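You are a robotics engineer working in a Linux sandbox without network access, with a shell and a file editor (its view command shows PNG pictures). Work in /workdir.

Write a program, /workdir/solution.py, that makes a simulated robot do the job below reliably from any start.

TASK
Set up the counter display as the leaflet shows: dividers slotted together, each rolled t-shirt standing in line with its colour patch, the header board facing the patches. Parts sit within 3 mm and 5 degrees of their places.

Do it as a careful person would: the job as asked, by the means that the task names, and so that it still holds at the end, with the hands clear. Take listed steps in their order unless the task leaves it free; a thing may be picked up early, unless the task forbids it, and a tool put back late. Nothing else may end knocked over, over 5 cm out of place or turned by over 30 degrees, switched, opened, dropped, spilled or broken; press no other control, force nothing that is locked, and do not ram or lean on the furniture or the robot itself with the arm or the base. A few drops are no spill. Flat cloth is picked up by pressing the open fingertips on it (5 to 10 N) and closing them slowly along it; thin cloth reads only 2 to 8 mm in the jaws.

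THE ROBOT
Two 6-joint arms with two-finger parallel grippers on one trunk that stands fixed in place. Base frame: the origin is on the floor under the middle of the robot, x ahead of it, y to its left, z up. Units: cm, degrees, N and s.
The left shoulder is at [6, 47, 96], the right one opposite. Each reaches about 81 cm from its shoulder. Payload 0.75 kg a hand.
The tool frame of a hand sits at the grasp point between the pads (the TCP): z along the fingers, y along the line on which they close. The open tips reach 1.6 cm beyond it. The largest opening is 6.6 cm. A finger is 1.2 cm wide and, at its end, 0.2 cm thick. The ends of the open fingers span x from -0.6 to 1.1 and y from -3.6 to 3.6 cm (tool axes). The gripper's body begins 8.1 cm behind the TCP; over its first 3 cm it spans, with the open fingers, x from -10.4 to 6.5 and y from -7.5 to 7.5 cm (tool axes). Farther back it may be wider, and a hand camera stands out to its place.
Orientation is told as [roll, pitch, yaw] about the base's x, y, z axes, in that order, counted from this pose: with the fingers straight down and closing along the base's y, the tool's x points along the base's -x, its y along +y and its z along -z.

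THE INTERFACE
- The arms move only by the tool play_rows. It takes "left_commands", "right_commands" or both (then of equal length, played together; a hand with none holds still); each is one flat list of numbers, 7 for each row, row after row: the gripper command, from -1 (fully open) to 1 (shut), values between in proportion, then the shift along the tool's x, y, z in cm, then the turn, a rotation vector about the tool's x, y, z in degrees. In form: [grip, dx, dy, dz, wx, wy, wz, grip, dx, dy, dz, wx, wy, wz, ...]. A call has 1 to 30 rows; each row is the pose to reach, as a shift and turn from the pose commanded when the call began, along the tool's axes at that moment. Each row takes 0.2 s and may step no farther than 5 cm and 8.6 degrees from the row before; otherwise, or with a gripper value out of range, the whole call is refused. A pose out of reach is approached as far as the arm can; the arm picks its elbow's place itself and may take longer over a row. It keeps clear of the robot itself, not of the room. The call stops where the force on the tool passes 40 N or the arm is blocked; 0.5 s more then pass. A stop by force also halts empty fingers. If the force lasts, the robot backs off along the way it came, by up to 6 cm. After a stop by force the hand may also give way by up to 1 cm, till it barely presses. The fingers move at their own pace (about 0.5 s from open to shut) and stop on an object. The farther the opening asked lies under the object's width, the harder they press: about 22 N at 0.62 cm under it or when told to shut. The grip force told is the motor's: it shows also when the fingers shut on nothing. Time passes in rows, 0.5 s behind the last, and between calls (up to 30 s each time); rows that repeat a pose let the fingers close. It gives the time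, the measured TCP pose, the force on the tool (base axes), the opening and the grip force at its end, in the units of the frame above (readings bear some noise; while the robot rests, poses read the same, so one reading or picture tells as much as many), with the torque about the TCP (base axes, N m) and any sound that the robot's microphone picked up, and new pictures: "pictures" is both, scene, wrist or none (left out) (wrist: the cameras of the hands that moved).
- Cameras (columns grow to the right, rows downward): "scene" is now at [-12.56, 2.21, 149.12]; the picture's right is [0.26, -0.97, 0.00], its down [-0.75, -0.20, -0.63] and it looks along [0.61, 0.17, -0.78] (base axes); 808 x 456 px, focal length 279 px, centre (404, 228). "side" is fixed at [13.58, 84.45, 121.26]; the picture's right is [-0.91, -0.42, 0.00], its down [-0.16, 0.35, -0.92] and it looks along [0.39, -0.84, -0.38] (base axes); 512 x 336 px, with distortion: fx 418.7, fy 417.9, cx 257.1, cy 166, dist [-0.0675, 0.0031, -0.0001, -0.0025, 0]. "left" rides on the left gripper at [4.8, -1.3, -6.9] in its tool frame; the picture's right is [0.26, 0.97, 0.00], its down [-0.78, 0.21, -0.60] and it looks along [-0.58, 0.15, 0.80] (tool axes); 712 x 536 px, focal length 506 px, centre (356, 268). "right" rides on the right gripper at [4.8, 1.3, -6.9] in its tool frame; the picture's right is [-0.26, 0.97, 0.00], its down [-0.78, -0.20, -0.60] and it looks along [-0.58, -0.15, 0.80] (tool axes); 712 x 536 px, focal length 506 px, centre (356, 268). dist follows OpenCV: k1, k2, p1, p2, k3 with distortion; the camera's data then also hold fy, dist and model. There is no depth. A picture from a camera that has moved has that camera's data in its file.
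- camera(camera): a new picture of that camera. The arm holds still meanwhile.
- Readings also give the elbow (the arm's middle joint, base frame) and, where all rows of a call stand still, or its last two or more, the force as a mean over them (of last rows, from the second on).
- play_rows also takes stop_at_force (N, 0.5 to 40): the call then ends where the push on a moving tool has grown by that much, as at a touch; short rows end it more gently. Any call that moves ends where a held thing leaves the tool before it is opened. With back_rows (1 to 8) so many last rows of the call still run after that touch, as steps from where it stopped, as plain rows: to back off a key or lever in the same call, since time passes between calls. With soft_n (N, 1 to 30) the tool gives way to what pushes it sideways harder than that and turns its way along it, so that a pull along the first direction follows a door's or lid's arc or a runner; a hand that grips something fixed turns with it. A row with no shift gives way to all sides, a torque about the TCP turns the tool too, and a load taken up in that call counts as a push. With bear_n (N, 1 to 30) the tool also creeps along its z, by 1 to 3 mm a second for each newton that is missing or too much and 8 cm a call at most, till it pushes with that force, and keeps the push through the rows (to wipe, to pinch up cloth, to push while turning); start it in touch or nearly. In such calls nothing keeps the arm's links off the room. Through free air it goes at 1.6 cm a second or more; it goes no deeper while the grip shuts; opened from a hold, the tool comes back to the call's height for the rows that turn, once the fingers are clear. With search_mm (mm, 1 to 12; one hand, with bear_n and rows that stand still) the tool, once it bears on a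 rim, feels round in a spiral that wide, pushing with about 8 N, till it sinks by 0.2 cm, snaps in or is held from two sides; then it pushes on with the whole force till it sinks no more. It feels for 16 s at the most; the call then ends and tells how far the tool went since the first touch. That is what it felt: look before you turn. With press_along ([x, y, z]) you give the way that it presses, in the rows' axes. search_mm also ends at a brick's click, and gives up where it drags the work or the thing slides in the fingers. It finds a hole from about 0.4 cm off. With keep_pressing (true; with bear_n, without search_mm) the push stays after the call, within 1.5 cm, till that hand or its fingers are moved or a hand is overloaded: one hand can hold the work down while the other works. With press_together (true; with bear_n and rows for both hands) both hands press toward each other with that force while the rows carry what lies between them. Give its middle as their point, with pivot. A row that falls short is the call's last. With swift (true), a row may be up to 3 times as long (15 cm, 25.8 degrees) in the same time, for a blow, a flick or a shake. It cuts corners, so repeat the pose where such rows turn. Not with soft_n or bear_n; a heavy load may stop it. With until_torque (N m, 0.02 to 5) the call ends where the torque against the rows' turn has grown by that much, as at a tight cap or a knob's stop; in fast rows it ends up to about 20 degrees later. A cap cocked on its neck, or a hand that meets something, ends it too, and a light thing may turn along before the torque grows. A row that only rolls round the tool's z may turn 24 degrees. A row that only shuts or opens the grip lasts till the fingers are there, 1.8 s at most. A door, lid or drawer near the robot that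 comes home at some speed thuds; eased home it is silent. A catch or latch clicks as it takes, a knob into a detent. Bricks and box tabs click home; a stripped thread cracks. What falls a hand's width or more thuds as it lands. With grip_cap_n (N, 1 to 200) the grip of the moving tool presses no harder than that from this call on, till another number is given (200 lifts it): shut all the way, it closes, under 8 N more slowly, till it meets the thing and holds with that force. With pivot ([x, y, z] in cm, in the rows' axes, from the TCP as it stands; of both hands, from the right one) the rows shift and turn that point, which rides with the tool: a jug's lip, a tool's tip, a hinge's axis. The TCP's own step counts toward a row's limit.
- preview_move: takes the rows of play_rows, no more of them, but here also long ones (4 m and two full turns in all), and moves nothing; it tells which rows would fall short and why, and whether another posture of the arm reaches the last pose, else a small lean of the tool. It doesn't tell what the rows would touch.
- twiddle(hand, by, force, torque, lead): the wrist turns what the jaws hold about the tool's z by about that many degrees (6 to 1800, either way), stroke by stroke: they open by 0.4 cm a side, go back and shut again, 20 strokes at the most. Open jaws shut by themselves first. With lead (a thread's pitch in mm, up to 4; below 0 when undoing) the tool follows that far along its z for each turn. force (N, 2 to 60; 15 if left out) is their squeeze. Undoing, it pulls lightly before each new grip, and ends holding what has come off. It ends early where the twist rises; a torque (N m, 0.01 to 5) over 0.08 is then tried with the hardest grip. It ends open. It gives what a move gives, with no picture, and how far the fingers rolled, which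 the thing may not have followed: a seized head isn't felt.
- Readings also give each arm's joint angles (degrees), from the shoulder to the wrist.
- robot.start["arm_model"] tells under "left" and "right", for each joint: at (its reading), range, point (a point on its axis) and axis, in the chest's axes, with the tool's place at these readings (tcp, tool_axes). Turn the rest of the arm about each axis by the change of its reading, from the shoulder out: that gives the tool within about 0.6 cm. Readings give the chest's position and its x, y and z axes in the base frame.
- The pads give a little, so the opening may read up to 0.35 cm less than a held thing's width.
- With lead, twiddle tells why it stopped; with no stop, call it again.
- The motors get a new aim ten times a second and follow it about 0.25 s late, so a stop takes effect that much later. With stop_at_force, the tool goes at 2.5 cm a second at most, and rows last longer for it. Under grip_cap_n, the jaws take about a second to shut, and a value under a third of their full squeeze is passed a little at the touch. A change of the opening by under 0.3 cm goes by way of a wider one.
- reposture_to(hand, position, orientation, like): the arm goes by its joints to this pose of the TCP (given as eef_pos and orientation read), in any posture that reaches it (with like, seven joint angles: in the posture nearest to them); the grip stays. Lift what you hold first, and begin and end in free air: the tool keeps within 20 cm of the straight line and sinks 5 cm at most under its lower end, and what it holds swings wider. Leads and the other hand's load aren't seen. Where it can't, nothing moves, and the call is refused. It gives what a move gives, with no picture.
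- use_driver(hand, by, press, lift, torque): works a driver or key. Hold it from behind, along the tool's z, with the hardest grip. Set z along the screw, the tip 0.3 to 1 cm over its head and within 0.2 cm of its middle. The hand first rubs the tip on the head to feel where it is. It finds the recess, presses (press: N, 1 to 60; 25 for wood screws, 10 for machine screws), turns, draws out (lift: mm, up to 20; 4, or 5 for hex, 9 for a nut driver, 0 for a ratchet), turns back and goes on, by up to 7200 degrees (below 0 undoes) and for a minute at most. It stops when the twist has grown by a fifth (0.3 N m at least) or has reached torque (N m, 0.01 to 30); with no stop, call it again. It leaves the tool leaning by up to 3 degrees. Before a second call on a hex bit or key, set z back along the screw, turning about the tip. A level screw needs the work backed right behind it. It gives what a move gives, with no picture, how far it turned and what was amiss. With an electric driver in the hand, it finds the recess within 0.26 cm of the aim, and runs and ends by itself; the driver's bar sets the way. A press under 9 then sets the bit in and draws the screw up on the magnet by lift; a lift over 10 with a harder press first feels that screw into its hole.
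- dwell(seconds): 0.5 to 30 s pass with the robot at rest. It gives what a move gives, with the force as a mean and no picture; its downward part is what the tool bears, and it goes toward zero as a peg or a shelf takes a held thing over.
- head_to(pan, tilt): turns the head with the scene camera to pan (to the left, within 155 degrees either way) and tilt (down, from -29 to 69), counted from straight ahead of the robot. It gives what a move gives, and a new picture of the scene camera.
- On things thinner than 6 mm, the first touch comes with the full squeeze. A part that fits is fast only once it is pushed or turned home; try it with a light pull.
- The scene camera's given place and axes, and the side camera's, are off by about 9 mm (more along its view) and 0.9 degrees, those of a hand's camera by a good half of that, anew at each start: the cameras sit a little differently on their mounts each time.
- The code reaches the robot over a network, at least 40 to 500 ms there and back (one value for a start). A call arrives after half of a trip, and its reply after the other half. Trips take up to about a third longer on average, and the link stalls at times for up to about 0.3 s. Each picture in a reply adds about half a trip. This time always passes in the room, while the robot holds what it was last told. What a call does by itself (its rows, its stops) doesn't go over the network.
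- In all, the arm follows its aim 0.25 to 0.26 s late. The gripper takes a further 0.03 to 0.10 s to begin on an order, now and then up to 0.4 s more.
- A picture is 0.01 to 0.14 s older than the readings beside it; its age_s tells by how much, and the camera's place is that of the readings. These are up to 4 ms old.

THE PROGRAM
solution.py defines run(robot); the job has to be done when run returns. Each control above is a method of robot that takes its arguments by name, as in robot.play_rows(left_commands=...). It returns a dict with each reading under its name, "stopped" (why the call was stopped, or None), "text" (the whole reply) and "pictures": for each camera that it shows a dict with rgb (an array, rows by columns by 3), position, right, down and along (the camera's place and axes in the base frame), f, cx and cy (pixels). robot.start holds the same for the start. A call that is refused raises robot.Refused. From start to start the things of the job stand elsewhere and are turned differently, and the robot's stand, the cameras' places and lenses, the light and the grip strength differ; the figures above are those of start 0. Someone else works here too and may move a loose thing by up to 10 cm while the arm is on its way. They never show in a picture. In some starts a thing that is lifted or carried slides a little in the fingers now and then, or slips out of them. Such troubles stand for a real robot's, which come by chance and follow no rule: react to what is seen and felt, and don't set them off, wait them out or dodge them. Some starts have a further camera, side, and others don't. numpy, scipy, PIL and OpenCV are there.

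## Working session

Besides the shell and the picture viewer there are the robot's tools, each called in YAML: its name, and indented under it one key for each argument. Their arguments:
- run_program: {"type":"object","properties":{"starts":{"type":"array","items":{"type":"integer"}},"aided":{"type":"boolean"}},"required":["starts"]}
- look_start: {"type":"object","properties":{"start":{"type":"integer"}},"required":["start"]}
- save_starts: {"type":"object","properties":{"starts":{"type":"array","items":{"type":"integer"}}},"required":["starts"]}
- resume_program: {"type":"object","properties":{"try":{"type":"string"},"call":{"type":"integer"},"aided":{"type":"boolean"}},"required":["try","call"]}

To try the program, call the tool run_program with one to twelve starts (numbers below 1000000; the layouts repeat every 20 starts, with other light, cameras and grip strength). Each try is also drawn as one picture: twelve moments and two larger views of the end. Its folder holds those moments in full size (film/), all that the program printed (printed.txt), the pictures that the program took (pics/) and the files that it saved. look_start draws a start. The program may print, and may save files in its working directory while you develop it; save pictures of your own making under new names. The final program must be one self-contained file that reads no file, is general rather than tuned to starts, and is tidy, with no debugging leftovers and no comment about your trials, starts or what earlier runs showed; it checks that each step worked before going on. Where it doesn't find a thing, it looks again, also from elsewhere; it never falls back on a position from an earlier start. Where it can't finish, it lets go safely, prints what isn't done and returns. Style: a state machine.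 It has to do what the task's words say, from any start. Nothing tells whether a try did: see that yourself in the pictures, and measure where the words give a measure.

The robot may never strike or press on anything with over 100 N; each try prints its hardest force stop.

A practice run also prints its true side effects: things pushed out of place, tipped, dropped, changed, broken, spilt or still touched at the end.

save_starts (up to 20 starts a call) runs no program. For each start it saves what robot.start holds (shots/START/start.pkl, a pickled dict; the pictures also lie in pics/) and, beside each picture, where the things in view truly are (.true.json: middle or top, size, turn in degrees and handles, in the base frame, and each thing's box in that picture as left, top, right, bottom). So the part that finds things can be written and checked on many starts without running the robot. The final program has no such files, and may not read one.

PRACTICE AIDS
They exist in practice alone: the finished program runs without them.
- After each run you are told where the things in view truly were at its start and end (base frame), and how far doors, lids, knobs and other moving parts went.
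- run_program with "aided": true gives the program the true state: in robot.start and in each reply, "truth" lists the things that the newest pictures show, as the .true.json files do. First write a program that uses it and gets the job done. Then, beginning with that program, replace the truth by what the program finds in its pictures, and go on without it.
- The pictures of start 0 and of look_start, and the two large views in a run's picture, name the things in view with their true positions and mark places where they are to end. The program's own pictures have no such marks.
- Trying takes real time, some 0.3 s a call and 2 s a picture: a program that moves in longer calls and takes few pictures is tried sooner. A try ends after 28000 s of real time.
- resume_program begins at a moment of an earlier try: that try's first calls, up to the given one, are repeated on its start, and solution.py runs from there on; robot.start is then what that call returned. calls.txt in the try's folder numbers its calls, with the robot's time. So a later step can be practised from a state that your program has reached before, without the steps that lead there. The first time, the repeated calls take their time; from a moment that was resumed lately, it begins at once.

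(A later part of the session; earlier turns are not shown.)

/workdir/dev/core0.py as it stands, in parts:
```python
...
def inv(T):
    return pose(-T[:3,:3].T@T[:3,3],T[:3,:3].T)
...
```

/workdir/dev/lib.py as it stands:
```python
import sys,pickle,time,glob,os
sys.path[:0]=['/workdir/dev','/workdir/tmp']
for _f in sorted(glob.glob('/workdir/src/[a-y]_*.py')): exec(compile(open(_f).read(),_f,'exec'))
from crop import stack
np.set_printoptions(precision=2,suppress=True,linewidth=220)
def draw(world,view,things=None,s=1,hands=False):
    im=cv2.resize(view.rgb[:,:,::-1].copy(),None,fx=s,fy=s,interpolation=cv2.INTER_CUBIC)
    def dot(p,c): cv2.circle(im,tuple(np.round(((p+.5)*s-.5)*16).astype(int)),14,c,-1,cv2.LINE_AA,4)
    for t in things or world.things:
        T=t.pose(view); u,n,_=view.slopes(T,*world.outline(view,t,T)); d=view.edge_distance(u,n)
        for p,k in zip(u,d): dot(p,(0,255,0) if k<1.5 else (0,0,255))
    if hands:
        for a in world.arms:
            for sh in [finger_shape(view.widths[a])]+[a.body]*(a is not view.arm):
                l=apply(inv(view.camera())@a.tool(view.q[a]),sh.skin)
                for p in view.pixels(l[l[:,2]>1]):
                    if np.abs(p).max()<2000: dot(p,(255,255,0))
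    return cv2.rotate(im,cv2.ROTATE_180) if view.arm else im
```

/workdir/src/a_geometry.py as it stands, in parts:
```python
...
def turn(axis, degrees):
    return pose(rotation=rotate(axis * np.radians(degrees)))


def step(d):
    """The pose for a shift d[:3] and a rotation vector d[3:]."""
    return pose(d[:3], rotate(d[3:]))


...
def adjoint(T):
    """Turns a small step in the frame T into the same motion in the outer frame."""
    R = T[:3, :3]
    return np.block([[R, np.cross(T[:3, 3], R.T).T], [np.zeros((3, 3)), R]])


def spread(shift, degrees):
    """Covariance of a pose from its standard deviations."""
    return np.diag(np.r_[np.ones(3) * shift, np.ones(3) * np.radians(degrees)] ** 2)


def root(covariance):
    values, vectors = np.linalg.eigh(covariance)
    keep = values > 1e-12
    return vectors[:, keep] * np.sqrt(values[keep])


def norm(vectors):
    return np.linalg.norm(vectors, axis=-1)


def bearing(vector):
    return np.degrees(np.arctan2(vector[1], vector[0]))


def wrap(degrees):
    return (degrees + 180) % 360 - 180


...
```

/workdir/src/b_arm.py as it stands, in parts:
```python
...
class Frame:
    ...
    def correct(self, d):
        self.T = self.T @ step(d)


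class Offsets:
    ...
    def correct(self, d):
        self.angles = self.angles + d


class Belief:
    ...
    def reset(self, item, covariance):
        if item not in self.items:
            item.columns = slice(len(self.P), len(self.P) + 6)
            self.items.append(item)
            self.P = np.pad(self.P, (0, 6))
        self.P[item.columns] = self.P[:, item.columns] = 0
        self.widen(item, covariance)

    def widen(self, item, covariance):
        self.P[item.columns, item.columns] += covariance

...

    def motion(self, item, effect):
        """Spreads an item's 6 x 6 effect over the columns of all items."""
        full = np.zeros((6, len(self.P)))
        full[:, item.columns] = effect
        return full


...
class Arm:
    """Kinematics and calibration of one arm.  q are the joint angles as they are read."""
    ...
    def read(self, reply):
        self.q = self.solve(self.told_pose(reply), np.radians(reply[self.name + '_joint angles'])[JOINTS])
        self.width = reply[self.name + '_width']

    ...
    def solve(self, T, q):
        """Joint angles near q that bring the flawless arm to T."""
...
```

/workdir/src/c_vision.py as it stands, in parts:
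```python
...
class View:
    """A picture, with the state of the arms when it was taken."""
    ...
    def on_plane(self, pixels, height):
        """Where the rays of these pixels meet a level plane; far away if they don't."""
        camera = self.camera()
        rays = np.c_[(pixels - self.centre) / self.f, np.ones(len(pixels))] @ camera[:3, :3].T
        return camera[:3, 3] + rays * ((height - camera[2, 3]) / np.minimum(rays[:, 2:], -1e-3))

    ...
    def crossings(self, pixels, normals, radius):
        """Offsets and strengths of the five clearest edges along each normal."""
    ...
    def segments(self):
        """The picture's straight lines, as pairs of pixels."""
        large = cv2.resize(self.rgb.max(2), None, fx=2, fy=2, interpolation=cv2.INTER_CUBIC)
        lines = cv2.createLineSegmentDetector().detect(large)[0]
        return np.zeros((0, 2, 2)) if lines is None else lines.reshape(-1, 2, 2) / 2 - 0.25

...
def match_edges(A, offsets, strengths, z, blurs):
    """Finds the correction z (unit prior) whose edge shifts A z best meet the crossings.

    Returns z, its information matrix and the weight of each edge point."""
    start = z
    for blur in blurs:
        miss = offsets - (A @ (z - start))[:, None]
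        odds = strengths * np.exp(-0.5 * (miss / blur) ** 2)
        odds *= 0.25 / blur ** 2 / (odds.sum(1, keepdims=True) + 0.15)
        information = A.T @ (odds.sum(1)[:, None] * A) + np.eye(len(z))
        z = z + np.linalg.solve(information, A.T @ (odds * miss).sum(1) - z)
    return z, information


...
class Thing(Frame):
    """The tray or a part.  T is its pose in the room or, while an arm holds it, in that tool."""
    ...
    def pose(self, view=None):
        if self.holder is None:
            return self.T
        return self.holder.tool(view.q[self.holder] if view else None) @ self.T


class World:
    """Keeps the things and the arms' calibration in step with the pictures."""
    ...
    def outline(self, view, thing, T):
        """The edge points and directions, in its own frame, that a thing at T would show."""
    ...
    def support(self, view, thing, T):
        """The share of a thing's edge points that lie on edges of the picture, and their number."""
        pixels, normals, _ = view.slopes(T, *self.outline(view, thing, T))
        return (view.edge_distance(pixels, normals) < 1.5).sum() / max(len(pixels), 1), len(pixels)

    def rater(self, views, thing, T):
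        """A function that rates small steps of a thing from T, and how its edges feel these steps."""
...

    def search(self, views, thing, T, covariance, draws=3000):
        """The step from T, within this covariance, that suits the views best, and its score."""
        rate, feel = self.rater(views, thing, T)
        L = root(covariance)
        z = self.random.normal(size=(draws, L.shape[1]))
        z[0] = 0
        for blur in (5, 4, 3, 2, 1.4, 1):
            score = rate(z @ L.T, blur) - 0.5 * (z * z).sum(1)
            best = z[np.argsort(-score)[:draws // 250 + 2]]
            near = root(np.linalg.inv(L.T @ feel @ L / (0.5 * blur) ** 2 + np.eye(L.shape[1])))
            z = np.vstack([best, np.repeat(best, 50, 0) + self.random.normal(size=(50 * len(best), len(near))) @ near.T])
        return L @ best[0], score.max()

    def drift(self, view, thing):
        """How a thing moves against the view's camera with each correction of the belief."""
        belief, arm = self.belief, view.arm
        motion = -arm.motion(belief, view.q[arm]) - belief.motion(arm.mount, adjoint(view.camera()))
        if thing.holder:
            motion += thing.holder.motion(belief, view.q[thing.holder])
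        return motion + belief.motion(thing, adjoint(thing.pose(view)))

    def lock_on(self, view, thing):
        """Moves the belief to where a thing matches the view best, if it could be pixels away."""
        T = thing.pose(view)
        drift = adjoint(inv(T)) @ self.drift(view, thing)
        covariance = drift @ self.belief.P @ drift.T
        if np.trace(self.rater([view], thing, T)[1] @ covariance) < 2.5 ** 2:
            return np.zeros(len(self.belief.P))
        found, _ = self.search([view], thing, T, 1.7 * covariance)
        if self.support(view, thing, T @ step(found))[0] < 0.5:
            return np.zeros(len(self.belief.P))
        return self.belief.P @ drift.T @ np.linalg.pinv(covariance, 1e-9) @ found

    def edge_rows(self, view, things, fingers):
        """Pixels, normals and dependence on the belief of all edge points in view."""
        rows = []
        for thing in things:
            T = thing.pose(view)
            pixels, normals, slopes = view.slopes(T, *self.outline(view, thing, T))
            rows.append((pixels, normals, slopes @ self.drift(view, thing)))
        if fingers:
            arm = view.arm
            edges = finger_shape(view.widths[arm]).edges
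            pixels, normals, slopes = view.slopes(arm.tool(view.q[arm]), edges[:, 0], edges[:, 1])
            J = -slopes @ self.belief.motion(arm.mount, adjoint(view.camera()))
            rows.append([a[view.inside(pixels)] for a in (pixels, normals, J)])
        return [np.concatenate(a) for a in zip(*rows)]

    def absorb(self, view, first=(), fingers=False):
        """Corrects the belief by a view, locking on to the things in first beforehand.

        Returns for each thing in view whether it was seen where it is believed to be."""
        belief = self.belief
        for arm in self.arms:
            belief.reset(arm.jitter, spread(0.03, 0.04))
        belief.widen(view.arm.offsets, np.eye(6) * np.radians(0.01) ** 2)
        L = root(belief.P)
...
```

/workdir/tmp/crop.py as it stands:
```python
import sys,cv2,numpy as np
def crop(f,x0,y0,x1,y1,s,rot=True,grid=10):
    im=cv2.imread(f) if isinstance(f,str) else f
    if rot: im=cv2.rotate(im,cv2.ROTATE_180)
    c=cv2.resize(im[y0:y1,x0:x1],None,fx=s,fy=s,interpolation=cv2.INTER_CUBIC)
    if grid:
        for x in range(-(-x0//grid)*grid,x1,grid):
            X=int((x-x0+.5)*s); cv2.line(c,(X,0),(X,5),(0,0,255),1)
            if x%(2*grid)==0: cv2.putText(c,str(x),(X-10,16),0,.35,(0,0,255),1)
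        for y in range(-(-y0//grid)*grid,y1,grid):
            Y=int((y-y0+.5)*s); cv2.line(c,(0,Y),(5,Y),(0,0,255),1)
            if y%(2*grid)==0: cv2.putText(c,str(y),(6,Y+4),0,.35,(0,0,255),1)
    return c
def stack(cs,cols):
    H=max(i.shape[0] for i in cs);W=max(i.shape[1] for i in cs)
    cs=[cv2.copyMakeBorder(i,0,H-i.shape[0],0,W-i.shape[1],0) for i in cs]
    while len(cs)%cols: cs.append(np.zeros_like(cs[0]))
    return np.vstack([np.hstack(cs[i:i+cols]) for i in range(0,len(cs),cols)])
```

```bash
cd /workdir && python - <<'EOF'
import re
s=open('src/c_vision.py').read()
a=s.index("    def search(self"); b=s.index("    def drift(self")
s=s[:a]+'''    def search(self, views, thing, T, covariance):
        """The step from T, within this covariance, that suits the views best, and its score."""
        rate, feel = self.rater(views, thing, T)
        L = root(covariance)
        feel, unit = L.T @ feel @ L, np.eye(L.shape[1])
        draws = int(np.clip(40 * np.sqrt(np.linalg.det(feel / 25 + unit)), 300, 60000))
        z = self.random.normal(size=(draws, len(unit)))
        z[0] = 0
        for blur in (6, 5, 4, 3, 2, 1.4, 1):
            score = np.concatenate([rate(part @ L.T, blur) for part in np.array_split(z, len(z) // 2000 + 1)])
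            score -= 0.5 * (z * z).sum(1)
            best = z[np.argsort(-score)[:int(np.sqrt(len(z)) / 4)]]
            near = root(np.linalg.inv(feel / (0.6 * blur) ** 2 + unit))
            z = np.repeat(best, 70, axis=0)
            z = np.vstack([best, z + self.random.normal(size=z.shape) @ near.T])
        return L @ best[0], score.max()

'''+s[b:]
a=s.index("    def lock_on(self"); b=s.index("    def edge_rows(self")
s=s[:a]+'''    def lock_on(self, view, thing):
        """The correction that puts a thing where it matches the view best, if it may be pixels away."""
        T = thing.pose(view)
        drift = adjoint(inv(T)) @ self.drift(view, thing)
        covariance = drift @ self.belief.P @ drift.T
        if np.trace(self.rater([view], thing, T)[1] @ covariance) < 2.5 ** 2:
            return np.zeros(len(self.belief.P))
        found, _ = self.search([view], thing, T, 1.7 * covariance)
        return self.belief.P @ drift.T @ np.linalg.pinv(covariance, 1e-9) @ found

'''+s[b:]
a=s.index("    def absorb(self")
s=s[:a]+'''    def fit(self, view, things, first, fingers):
        belief = self.belief
        L = root(belief.P)
        z = np.zeros(L.shape[1])
        for thing in [t for t in first if t in things]:
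            change = self.lock_on(view, thing)
            belief.correct(change)
            z += np.linalg.lstsq(L, change, rcond=None)[0]
        for radius, blurs in ((6, (2, 1.5, 1.2, 1)), (3, (1, 0.7, 0.7)), (3, (0.7, 0.7))):
            pixels, normals, J = self.edge_rows(view, things, fingers)
            if len(pixels) == 0:
                return
            better, information = match_edges(J @ L, *view.crossings(pixels, normals, radius), z, blurs)
            belief.correct(L @ (better - z))
            z = better
        belief.P = L @ np.linalg.solve(information, L.T)

    def absorb(self, view, first=(), fingers=False, enough=0.55):
        """Corrects the belief by a view, locking on to the things in first beforehand.

        Returns the support of each thing in view; one with too little has corrected nothing."""
        belief = self.belief
        for arm in self.arms:
            belief.reset(arm.jitter, spread(0.03, 0.04))
        belief.widen(view.arm.offsets, np.eye(6) * np.radians(0.01) ** 2)
        things = [t for t in self.things if len(self.outline(view, t, t.pose(view))[0]) >= 12]
        seen = {}
        while things:
            before = belief.snapshot()
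            self.fit(view, things, first, fingers)
            seen.update({t: self.support(view, t, t.pose(view)) for t in things})
            if all(seen[t][0] >= enough for t in things):
                break
            belief.restore(before)
            things = [t for t in things if seen[t][0] >= enough]
        for arm in self.arms:
            arm.jitter.T = np.eye(4)
        return seen

    def straight_guesses(self, views, kind, floor):
        """Upright poses of a board or tray whose top runs along a line of a picture, best first."""
        thing, guesses = Thing(kind, np.eye(4)), []
        sides = [pose(s * TRAY_X * X) for s in (-1, 1)] if kind == 'tray' else [np.eye(4)]
        for view in views:
            ends = view.on_plane(view.segments().reshape(-1, 2), floor + thing.shape.height).reshape(-1, 2, 3)
            for a, b in ends:
                middle, spare = (a + b) / 2, thing.shape.length - norm(b - a)
                if not (-2 < spare < thing.shape.length - 4 and on_counter(middle)):
                    continue
                heading = wrap(2 * (bearing(b - a) - 90)) / 2
                slides = np.outer(np.linspace(-1, 1, 61) * (spare / 2 + 1), np.eye(6)[1])
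                for side in sides:
                    T = pose([*middle[:2], floor]) @ turn(Z, heading) @ side
                    scores = self.rater([view], thing, T)[0](slides, 2)
                    guesses.append((scores.max(), T @ step(slides[scores.argmax()])))
        return [T for score, T in sorted(guesses, key=lambda g: -g[0]) if score > 0]

    def round_guesses(self, views, floor):
        """Places where the views show something like a standing roll, best first."""
        thing, guesses = Thing('t-shirt', np.eye(4)), []
        shifts = np.array([(x, y, 0, 0, 0, 0) for x, y in product(np.arange(-2, 2.1, 0.25), repeat=2)])
        for x, y in product(np.arange(*COUNTER_X, 4), np.arange(*COUNTER_Y, 4)):
            T = pose([x, y, floor])
            scores = self.rater(views, thing, T)[0](shifts, 2)
            guesses.append((scores.max(), T @ step(shifts[scores.argmax()])))
        return [T for score, T in sorted(guesses, key=lambda g: -g[0]) if score > 0]


COUNTER_X, COUNTER_Y = (26, 78), (-56, 56)


def on_counter(point):
    return COUNTER_X[0] < point[0] < COUNTER_X[1] and COUNTER_Y[0] < point[1] < COUNTER_Y[1]
'''
s=s.replace("Returns z, its information matrix and the weight of each edge point.","Returns z and its information matrix.")
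open('src/c_vision.py','w').write(s)
s=open('src/b_arm.py').read()
s=s.replace('''    def motion(self, item, effect):''','''    def snapshot(self):
        return self.P.copy(), [dict(vars(item)) for item in self.items]

    def restore(self, snapshot):
        self.P = snapshot[0]
        for item, values in zip(self.items, snapshot[1]):
            vars(item).update(values)

    def motion(self, item, effect):''')
open('src/b_arm.py','w').write(s)
EOF
cat > dev/u2.py <<'EOF'
from lib import *
for s in range(20):
    st=pickle.load(open(f'shots/{s}/start.pkl','rb'))
    arms=[Arm(h,st) for h in('left','right')]; w=World(arms); v=View(st['pictures']['scene'],None,arms); t=time.time(); res=[]
    th=Thing('tray',np.eye(4))
    for z in (68,72,76,80,84):
        for T in w.straight_guesses([v],'tray',z)[:2]:
            d,sc=w.search([v],th,T,spread([1.5,.7,2],[.5,.5,2])); T=T@step(d); res.append((sc,T,w.support(v,th,T),z))
    res.sort(key=lambda r:-r[0])
    print(s,round(time.time()-t,1),[(int(r[0]),r[1][:3,3].round(1).tolist(),round(bearing(r[1][:,0]),1),round(r[2][0],2),r[3]) for r in res[:3]])
EOF
python dev/u2.py | sed 's/np.float64//g'
```

```text
0 8.9 [(272, [49.9, 2.8, 75.6], (-1.0), (0.88), 72), (269, [50.1, 2.8, 75.0], (-0.9), (0.88), 76), (268, [49.9, 3.0, 75.3], (-0.2), (0.88), 76)]
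1 8.3 [(234, [49.1, 3.7, 75.3], (-0.4), (0.81), 76), (230, [49.3, 3.9, 75.0], (0.4), (0.83), 76), (214, [48.3, 3.9, 76.6], (0.4), (0.82), 80)]
2 7.7 [(239, [53.0, 4.8, 74.0], (0.8), (0.89), 72), (228, [52.3, 4.9, 74.7], (1.2), (0.88), 76), (226, [51.9, 5.0, 75.5], (0.9), (0.87), 84)]
3 8.4 [(249, [50.1, 4.8, 76.5], (1.9), (0.84), 80), (248, [49.9, 4.9, 77.1], (2.6), (0.82), 76), (245, [50.4, 4.7, 76.3], (1.4), (0.82), 72)]
4 6.5 [(238, [52.0, 4.1, 73.4], (0.5), (0.87), 76), (237, [51.3, 4.3, 74.4], (1.4), (0.87), 80), (235, [50.8, 4.3, 75.2], (1.3), (0.85), 72)]
5 5.8 [(242, [53.4, 3.7, 76.1], (-0.4), (0.84), 76), (242, [53.9, 4.0, 75.6], (-0.4), (0.85), 76), (231, [53.4, 4.1, 76.3], (-0.7), (0.84), 72)]
6 7.9 [(265, [50.6, 2.9, 75.4], (-1.1), (0.85), 80), (239, [50.0, 3.2, 76.4], (0.4), (0.86), 76), (233, [50.3, 2.7, 75.7], (-1.6), (0.82), 76)]
7 7.5 [(279, [53.3, 4.4, 74.3], (0.0), (0.89), 76), (276, [53.1, 4.2, 74.9], (-0.7), (0.87), 72), (269, [53.1, 4.3, 74.4], (-0.2), (0.88), 68)]
8 7.1 [(264, [53.6, 3.9, 72.9], (-0.4), (0.86), 68), (263, [52.2, 4.0, 74.6], (0.3), (0.87), 76), (256, [52.1, 4.0, 74.8], (0.5), (0.87), 76)]
9 9.3 [(235, [54.5, 2.6, 71.2], (-0.7), (0.78), 72), (232, [52.2, 3.0, 74.3], (-0.1), (0.78), 80), (220, [52.2, 3.0, 73.8], (-0.6), (0.8), 84)]
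10 7.8 [(218, [50.2, 4.3, 72.7], (-0.5), (0.79), 76), (217, [51.5, 4.4, 70.8], (-0.8), (0.81), 68), (216, [49.8, 4.3, 73.2], (0.1), (0.79), 80)]
11 7.0 [(253, [51.3, 3.5, 75.1], (-0.8), (0.84), 80), (245, [50.7, 3.5, 75.7], (0.0), (0.85), 80), (238, [50.7, 3.5, 75.7], (-0.2), (0.82), 76)]
12 7.3 [(247, [51.5, 4.3, 76.0], (-0.1), (0.87), 76), (241, [51.8, 4.3, 76.0], (1.0), (0.84), 84), (239, [52.6, 4.5, 74.8], (0.4), (0.8), 76)]
13 5.6 [(230, [51.2, 3.3, 76.3], (0.6), (0.82), 80), (227, [51.0, 3.3, 76.5], (1.1), (0.82), 72), (222, [51.3, 3.2, 76.0], (-0.2), (0.81), 76)]
14 5.7 [(269, [52.6, 4.9, 77.5], (1.6), (0.86), 80), (262, [52.9, 5.0, 77.1], (1.3), (0.88), 76), (254, [52.9, 4.8, 77.3], (0.4), (0.84), 68)]
15 5.6 [(264, [50.7, 3.8, 77.9], (1.1), (0.87), 72), (251, [51.3, 3.7, 77.0], (0.3), (0.86), 76), (232, [52.1, 3.7, 76.0], (0.5), (0.86), 76)]
16 5.7 [(301, [51.0, 3.4, 74.6], (-0.1), (0.86), 76), (287, [51.3, 3.5, 74.6], (0.7), (0.87), 72), (281, [52.1, 3.7, 73.4], (0.9), (0.8), 72)]
17 6.1 [(240, [51.8, 6.1, 73.8], (-0.6), (0.74), 80), (236, [51.5, 6.1, 74.3], (-0.3), (0.74), 72), (236, [51.7, 6.1, 74.1], (0.2), (0.75), 72)]
18 5.7 [(232, [51.7, 3.7, 75.5], (0.5), (0.86), 80), (226, [52.2, 3.7, 75.1], (0.4), (0.86), 76), (222, [51.4, 3.7, 75.6], (1.2), (0.88), 76)]
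19 6.9 [(250, [51.7, 1.7, 76.4], (0.1), (0.81), 72), (225, [51.9, 1.6, 76.3], (0.0), (0.81), 68), (217, [52.0, 1.5, 75.7], (-0.7), (0.79), 76)]
```

```bash
cd /workdir && df -h . | tail -1; rm tmp/V.pkl.bak 2>/dev/null; ls runs/006_start6 runs/006_start6/pics | head -30; du -sh runs/006_start6/*; head -12 runs/006_start6/calls.txt | cut -c1-200; cat runs/006_start6/pics/$(ls runs/006_start6/pics | grep json | sed -n 6p) | head -c 600
```

```text
/dev/vda        252G  2.2G   79G   3% /
runs/006_start6:
calls.txt
film
film.png
log.pkl
pics
printed.txt
solution.py

runs/006_start6/pics:
000_left.json
000_left.png
000_right.json
000_right.png
000_scene.json
000_scene.png
000_side.json
000_side.png
003_left.json
003_left.png
005_left.json
005_left.png
006_left.json
006_left.png
007_left.json
007_left.png
009_left.json
009_left.png
012_left.json
012_left.png
4.0K	runs/006_start6/calls.txt
3.2M	runs/006_start6/film
1.6M	runs/006_start6/film.png
63M	runs/006_start6/log.pkl
30M	runs/006_start6/pics
0	runs/006_start6/printed.txt
4.0K	runs/006_start6/solution.py
1 1.7 s reposture_to
2 3.5 s reposture_to
3 7.2 s play_rows
4 9.2 s play_rows
5 11.1 s play_rows
6 13.1 s play_rows
7 15.3 s play_rows
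8 18.2 s play_rows
9 21.9 s play_rows
10 25.4 s play_rows
11 29.9 s play_rows
12 34.1 s play_rows
{"position": [19.86, 30.79, 108.91], "right": [-0.7457, 0.6596, -0.0948], "down": [0.2587, 0.4177, 0.8709], "along": [0.614, 0.625, -0.4821], "f": 505.5, "cx": 356.0, "cy": 268.0, "age_s": 0.028}
```

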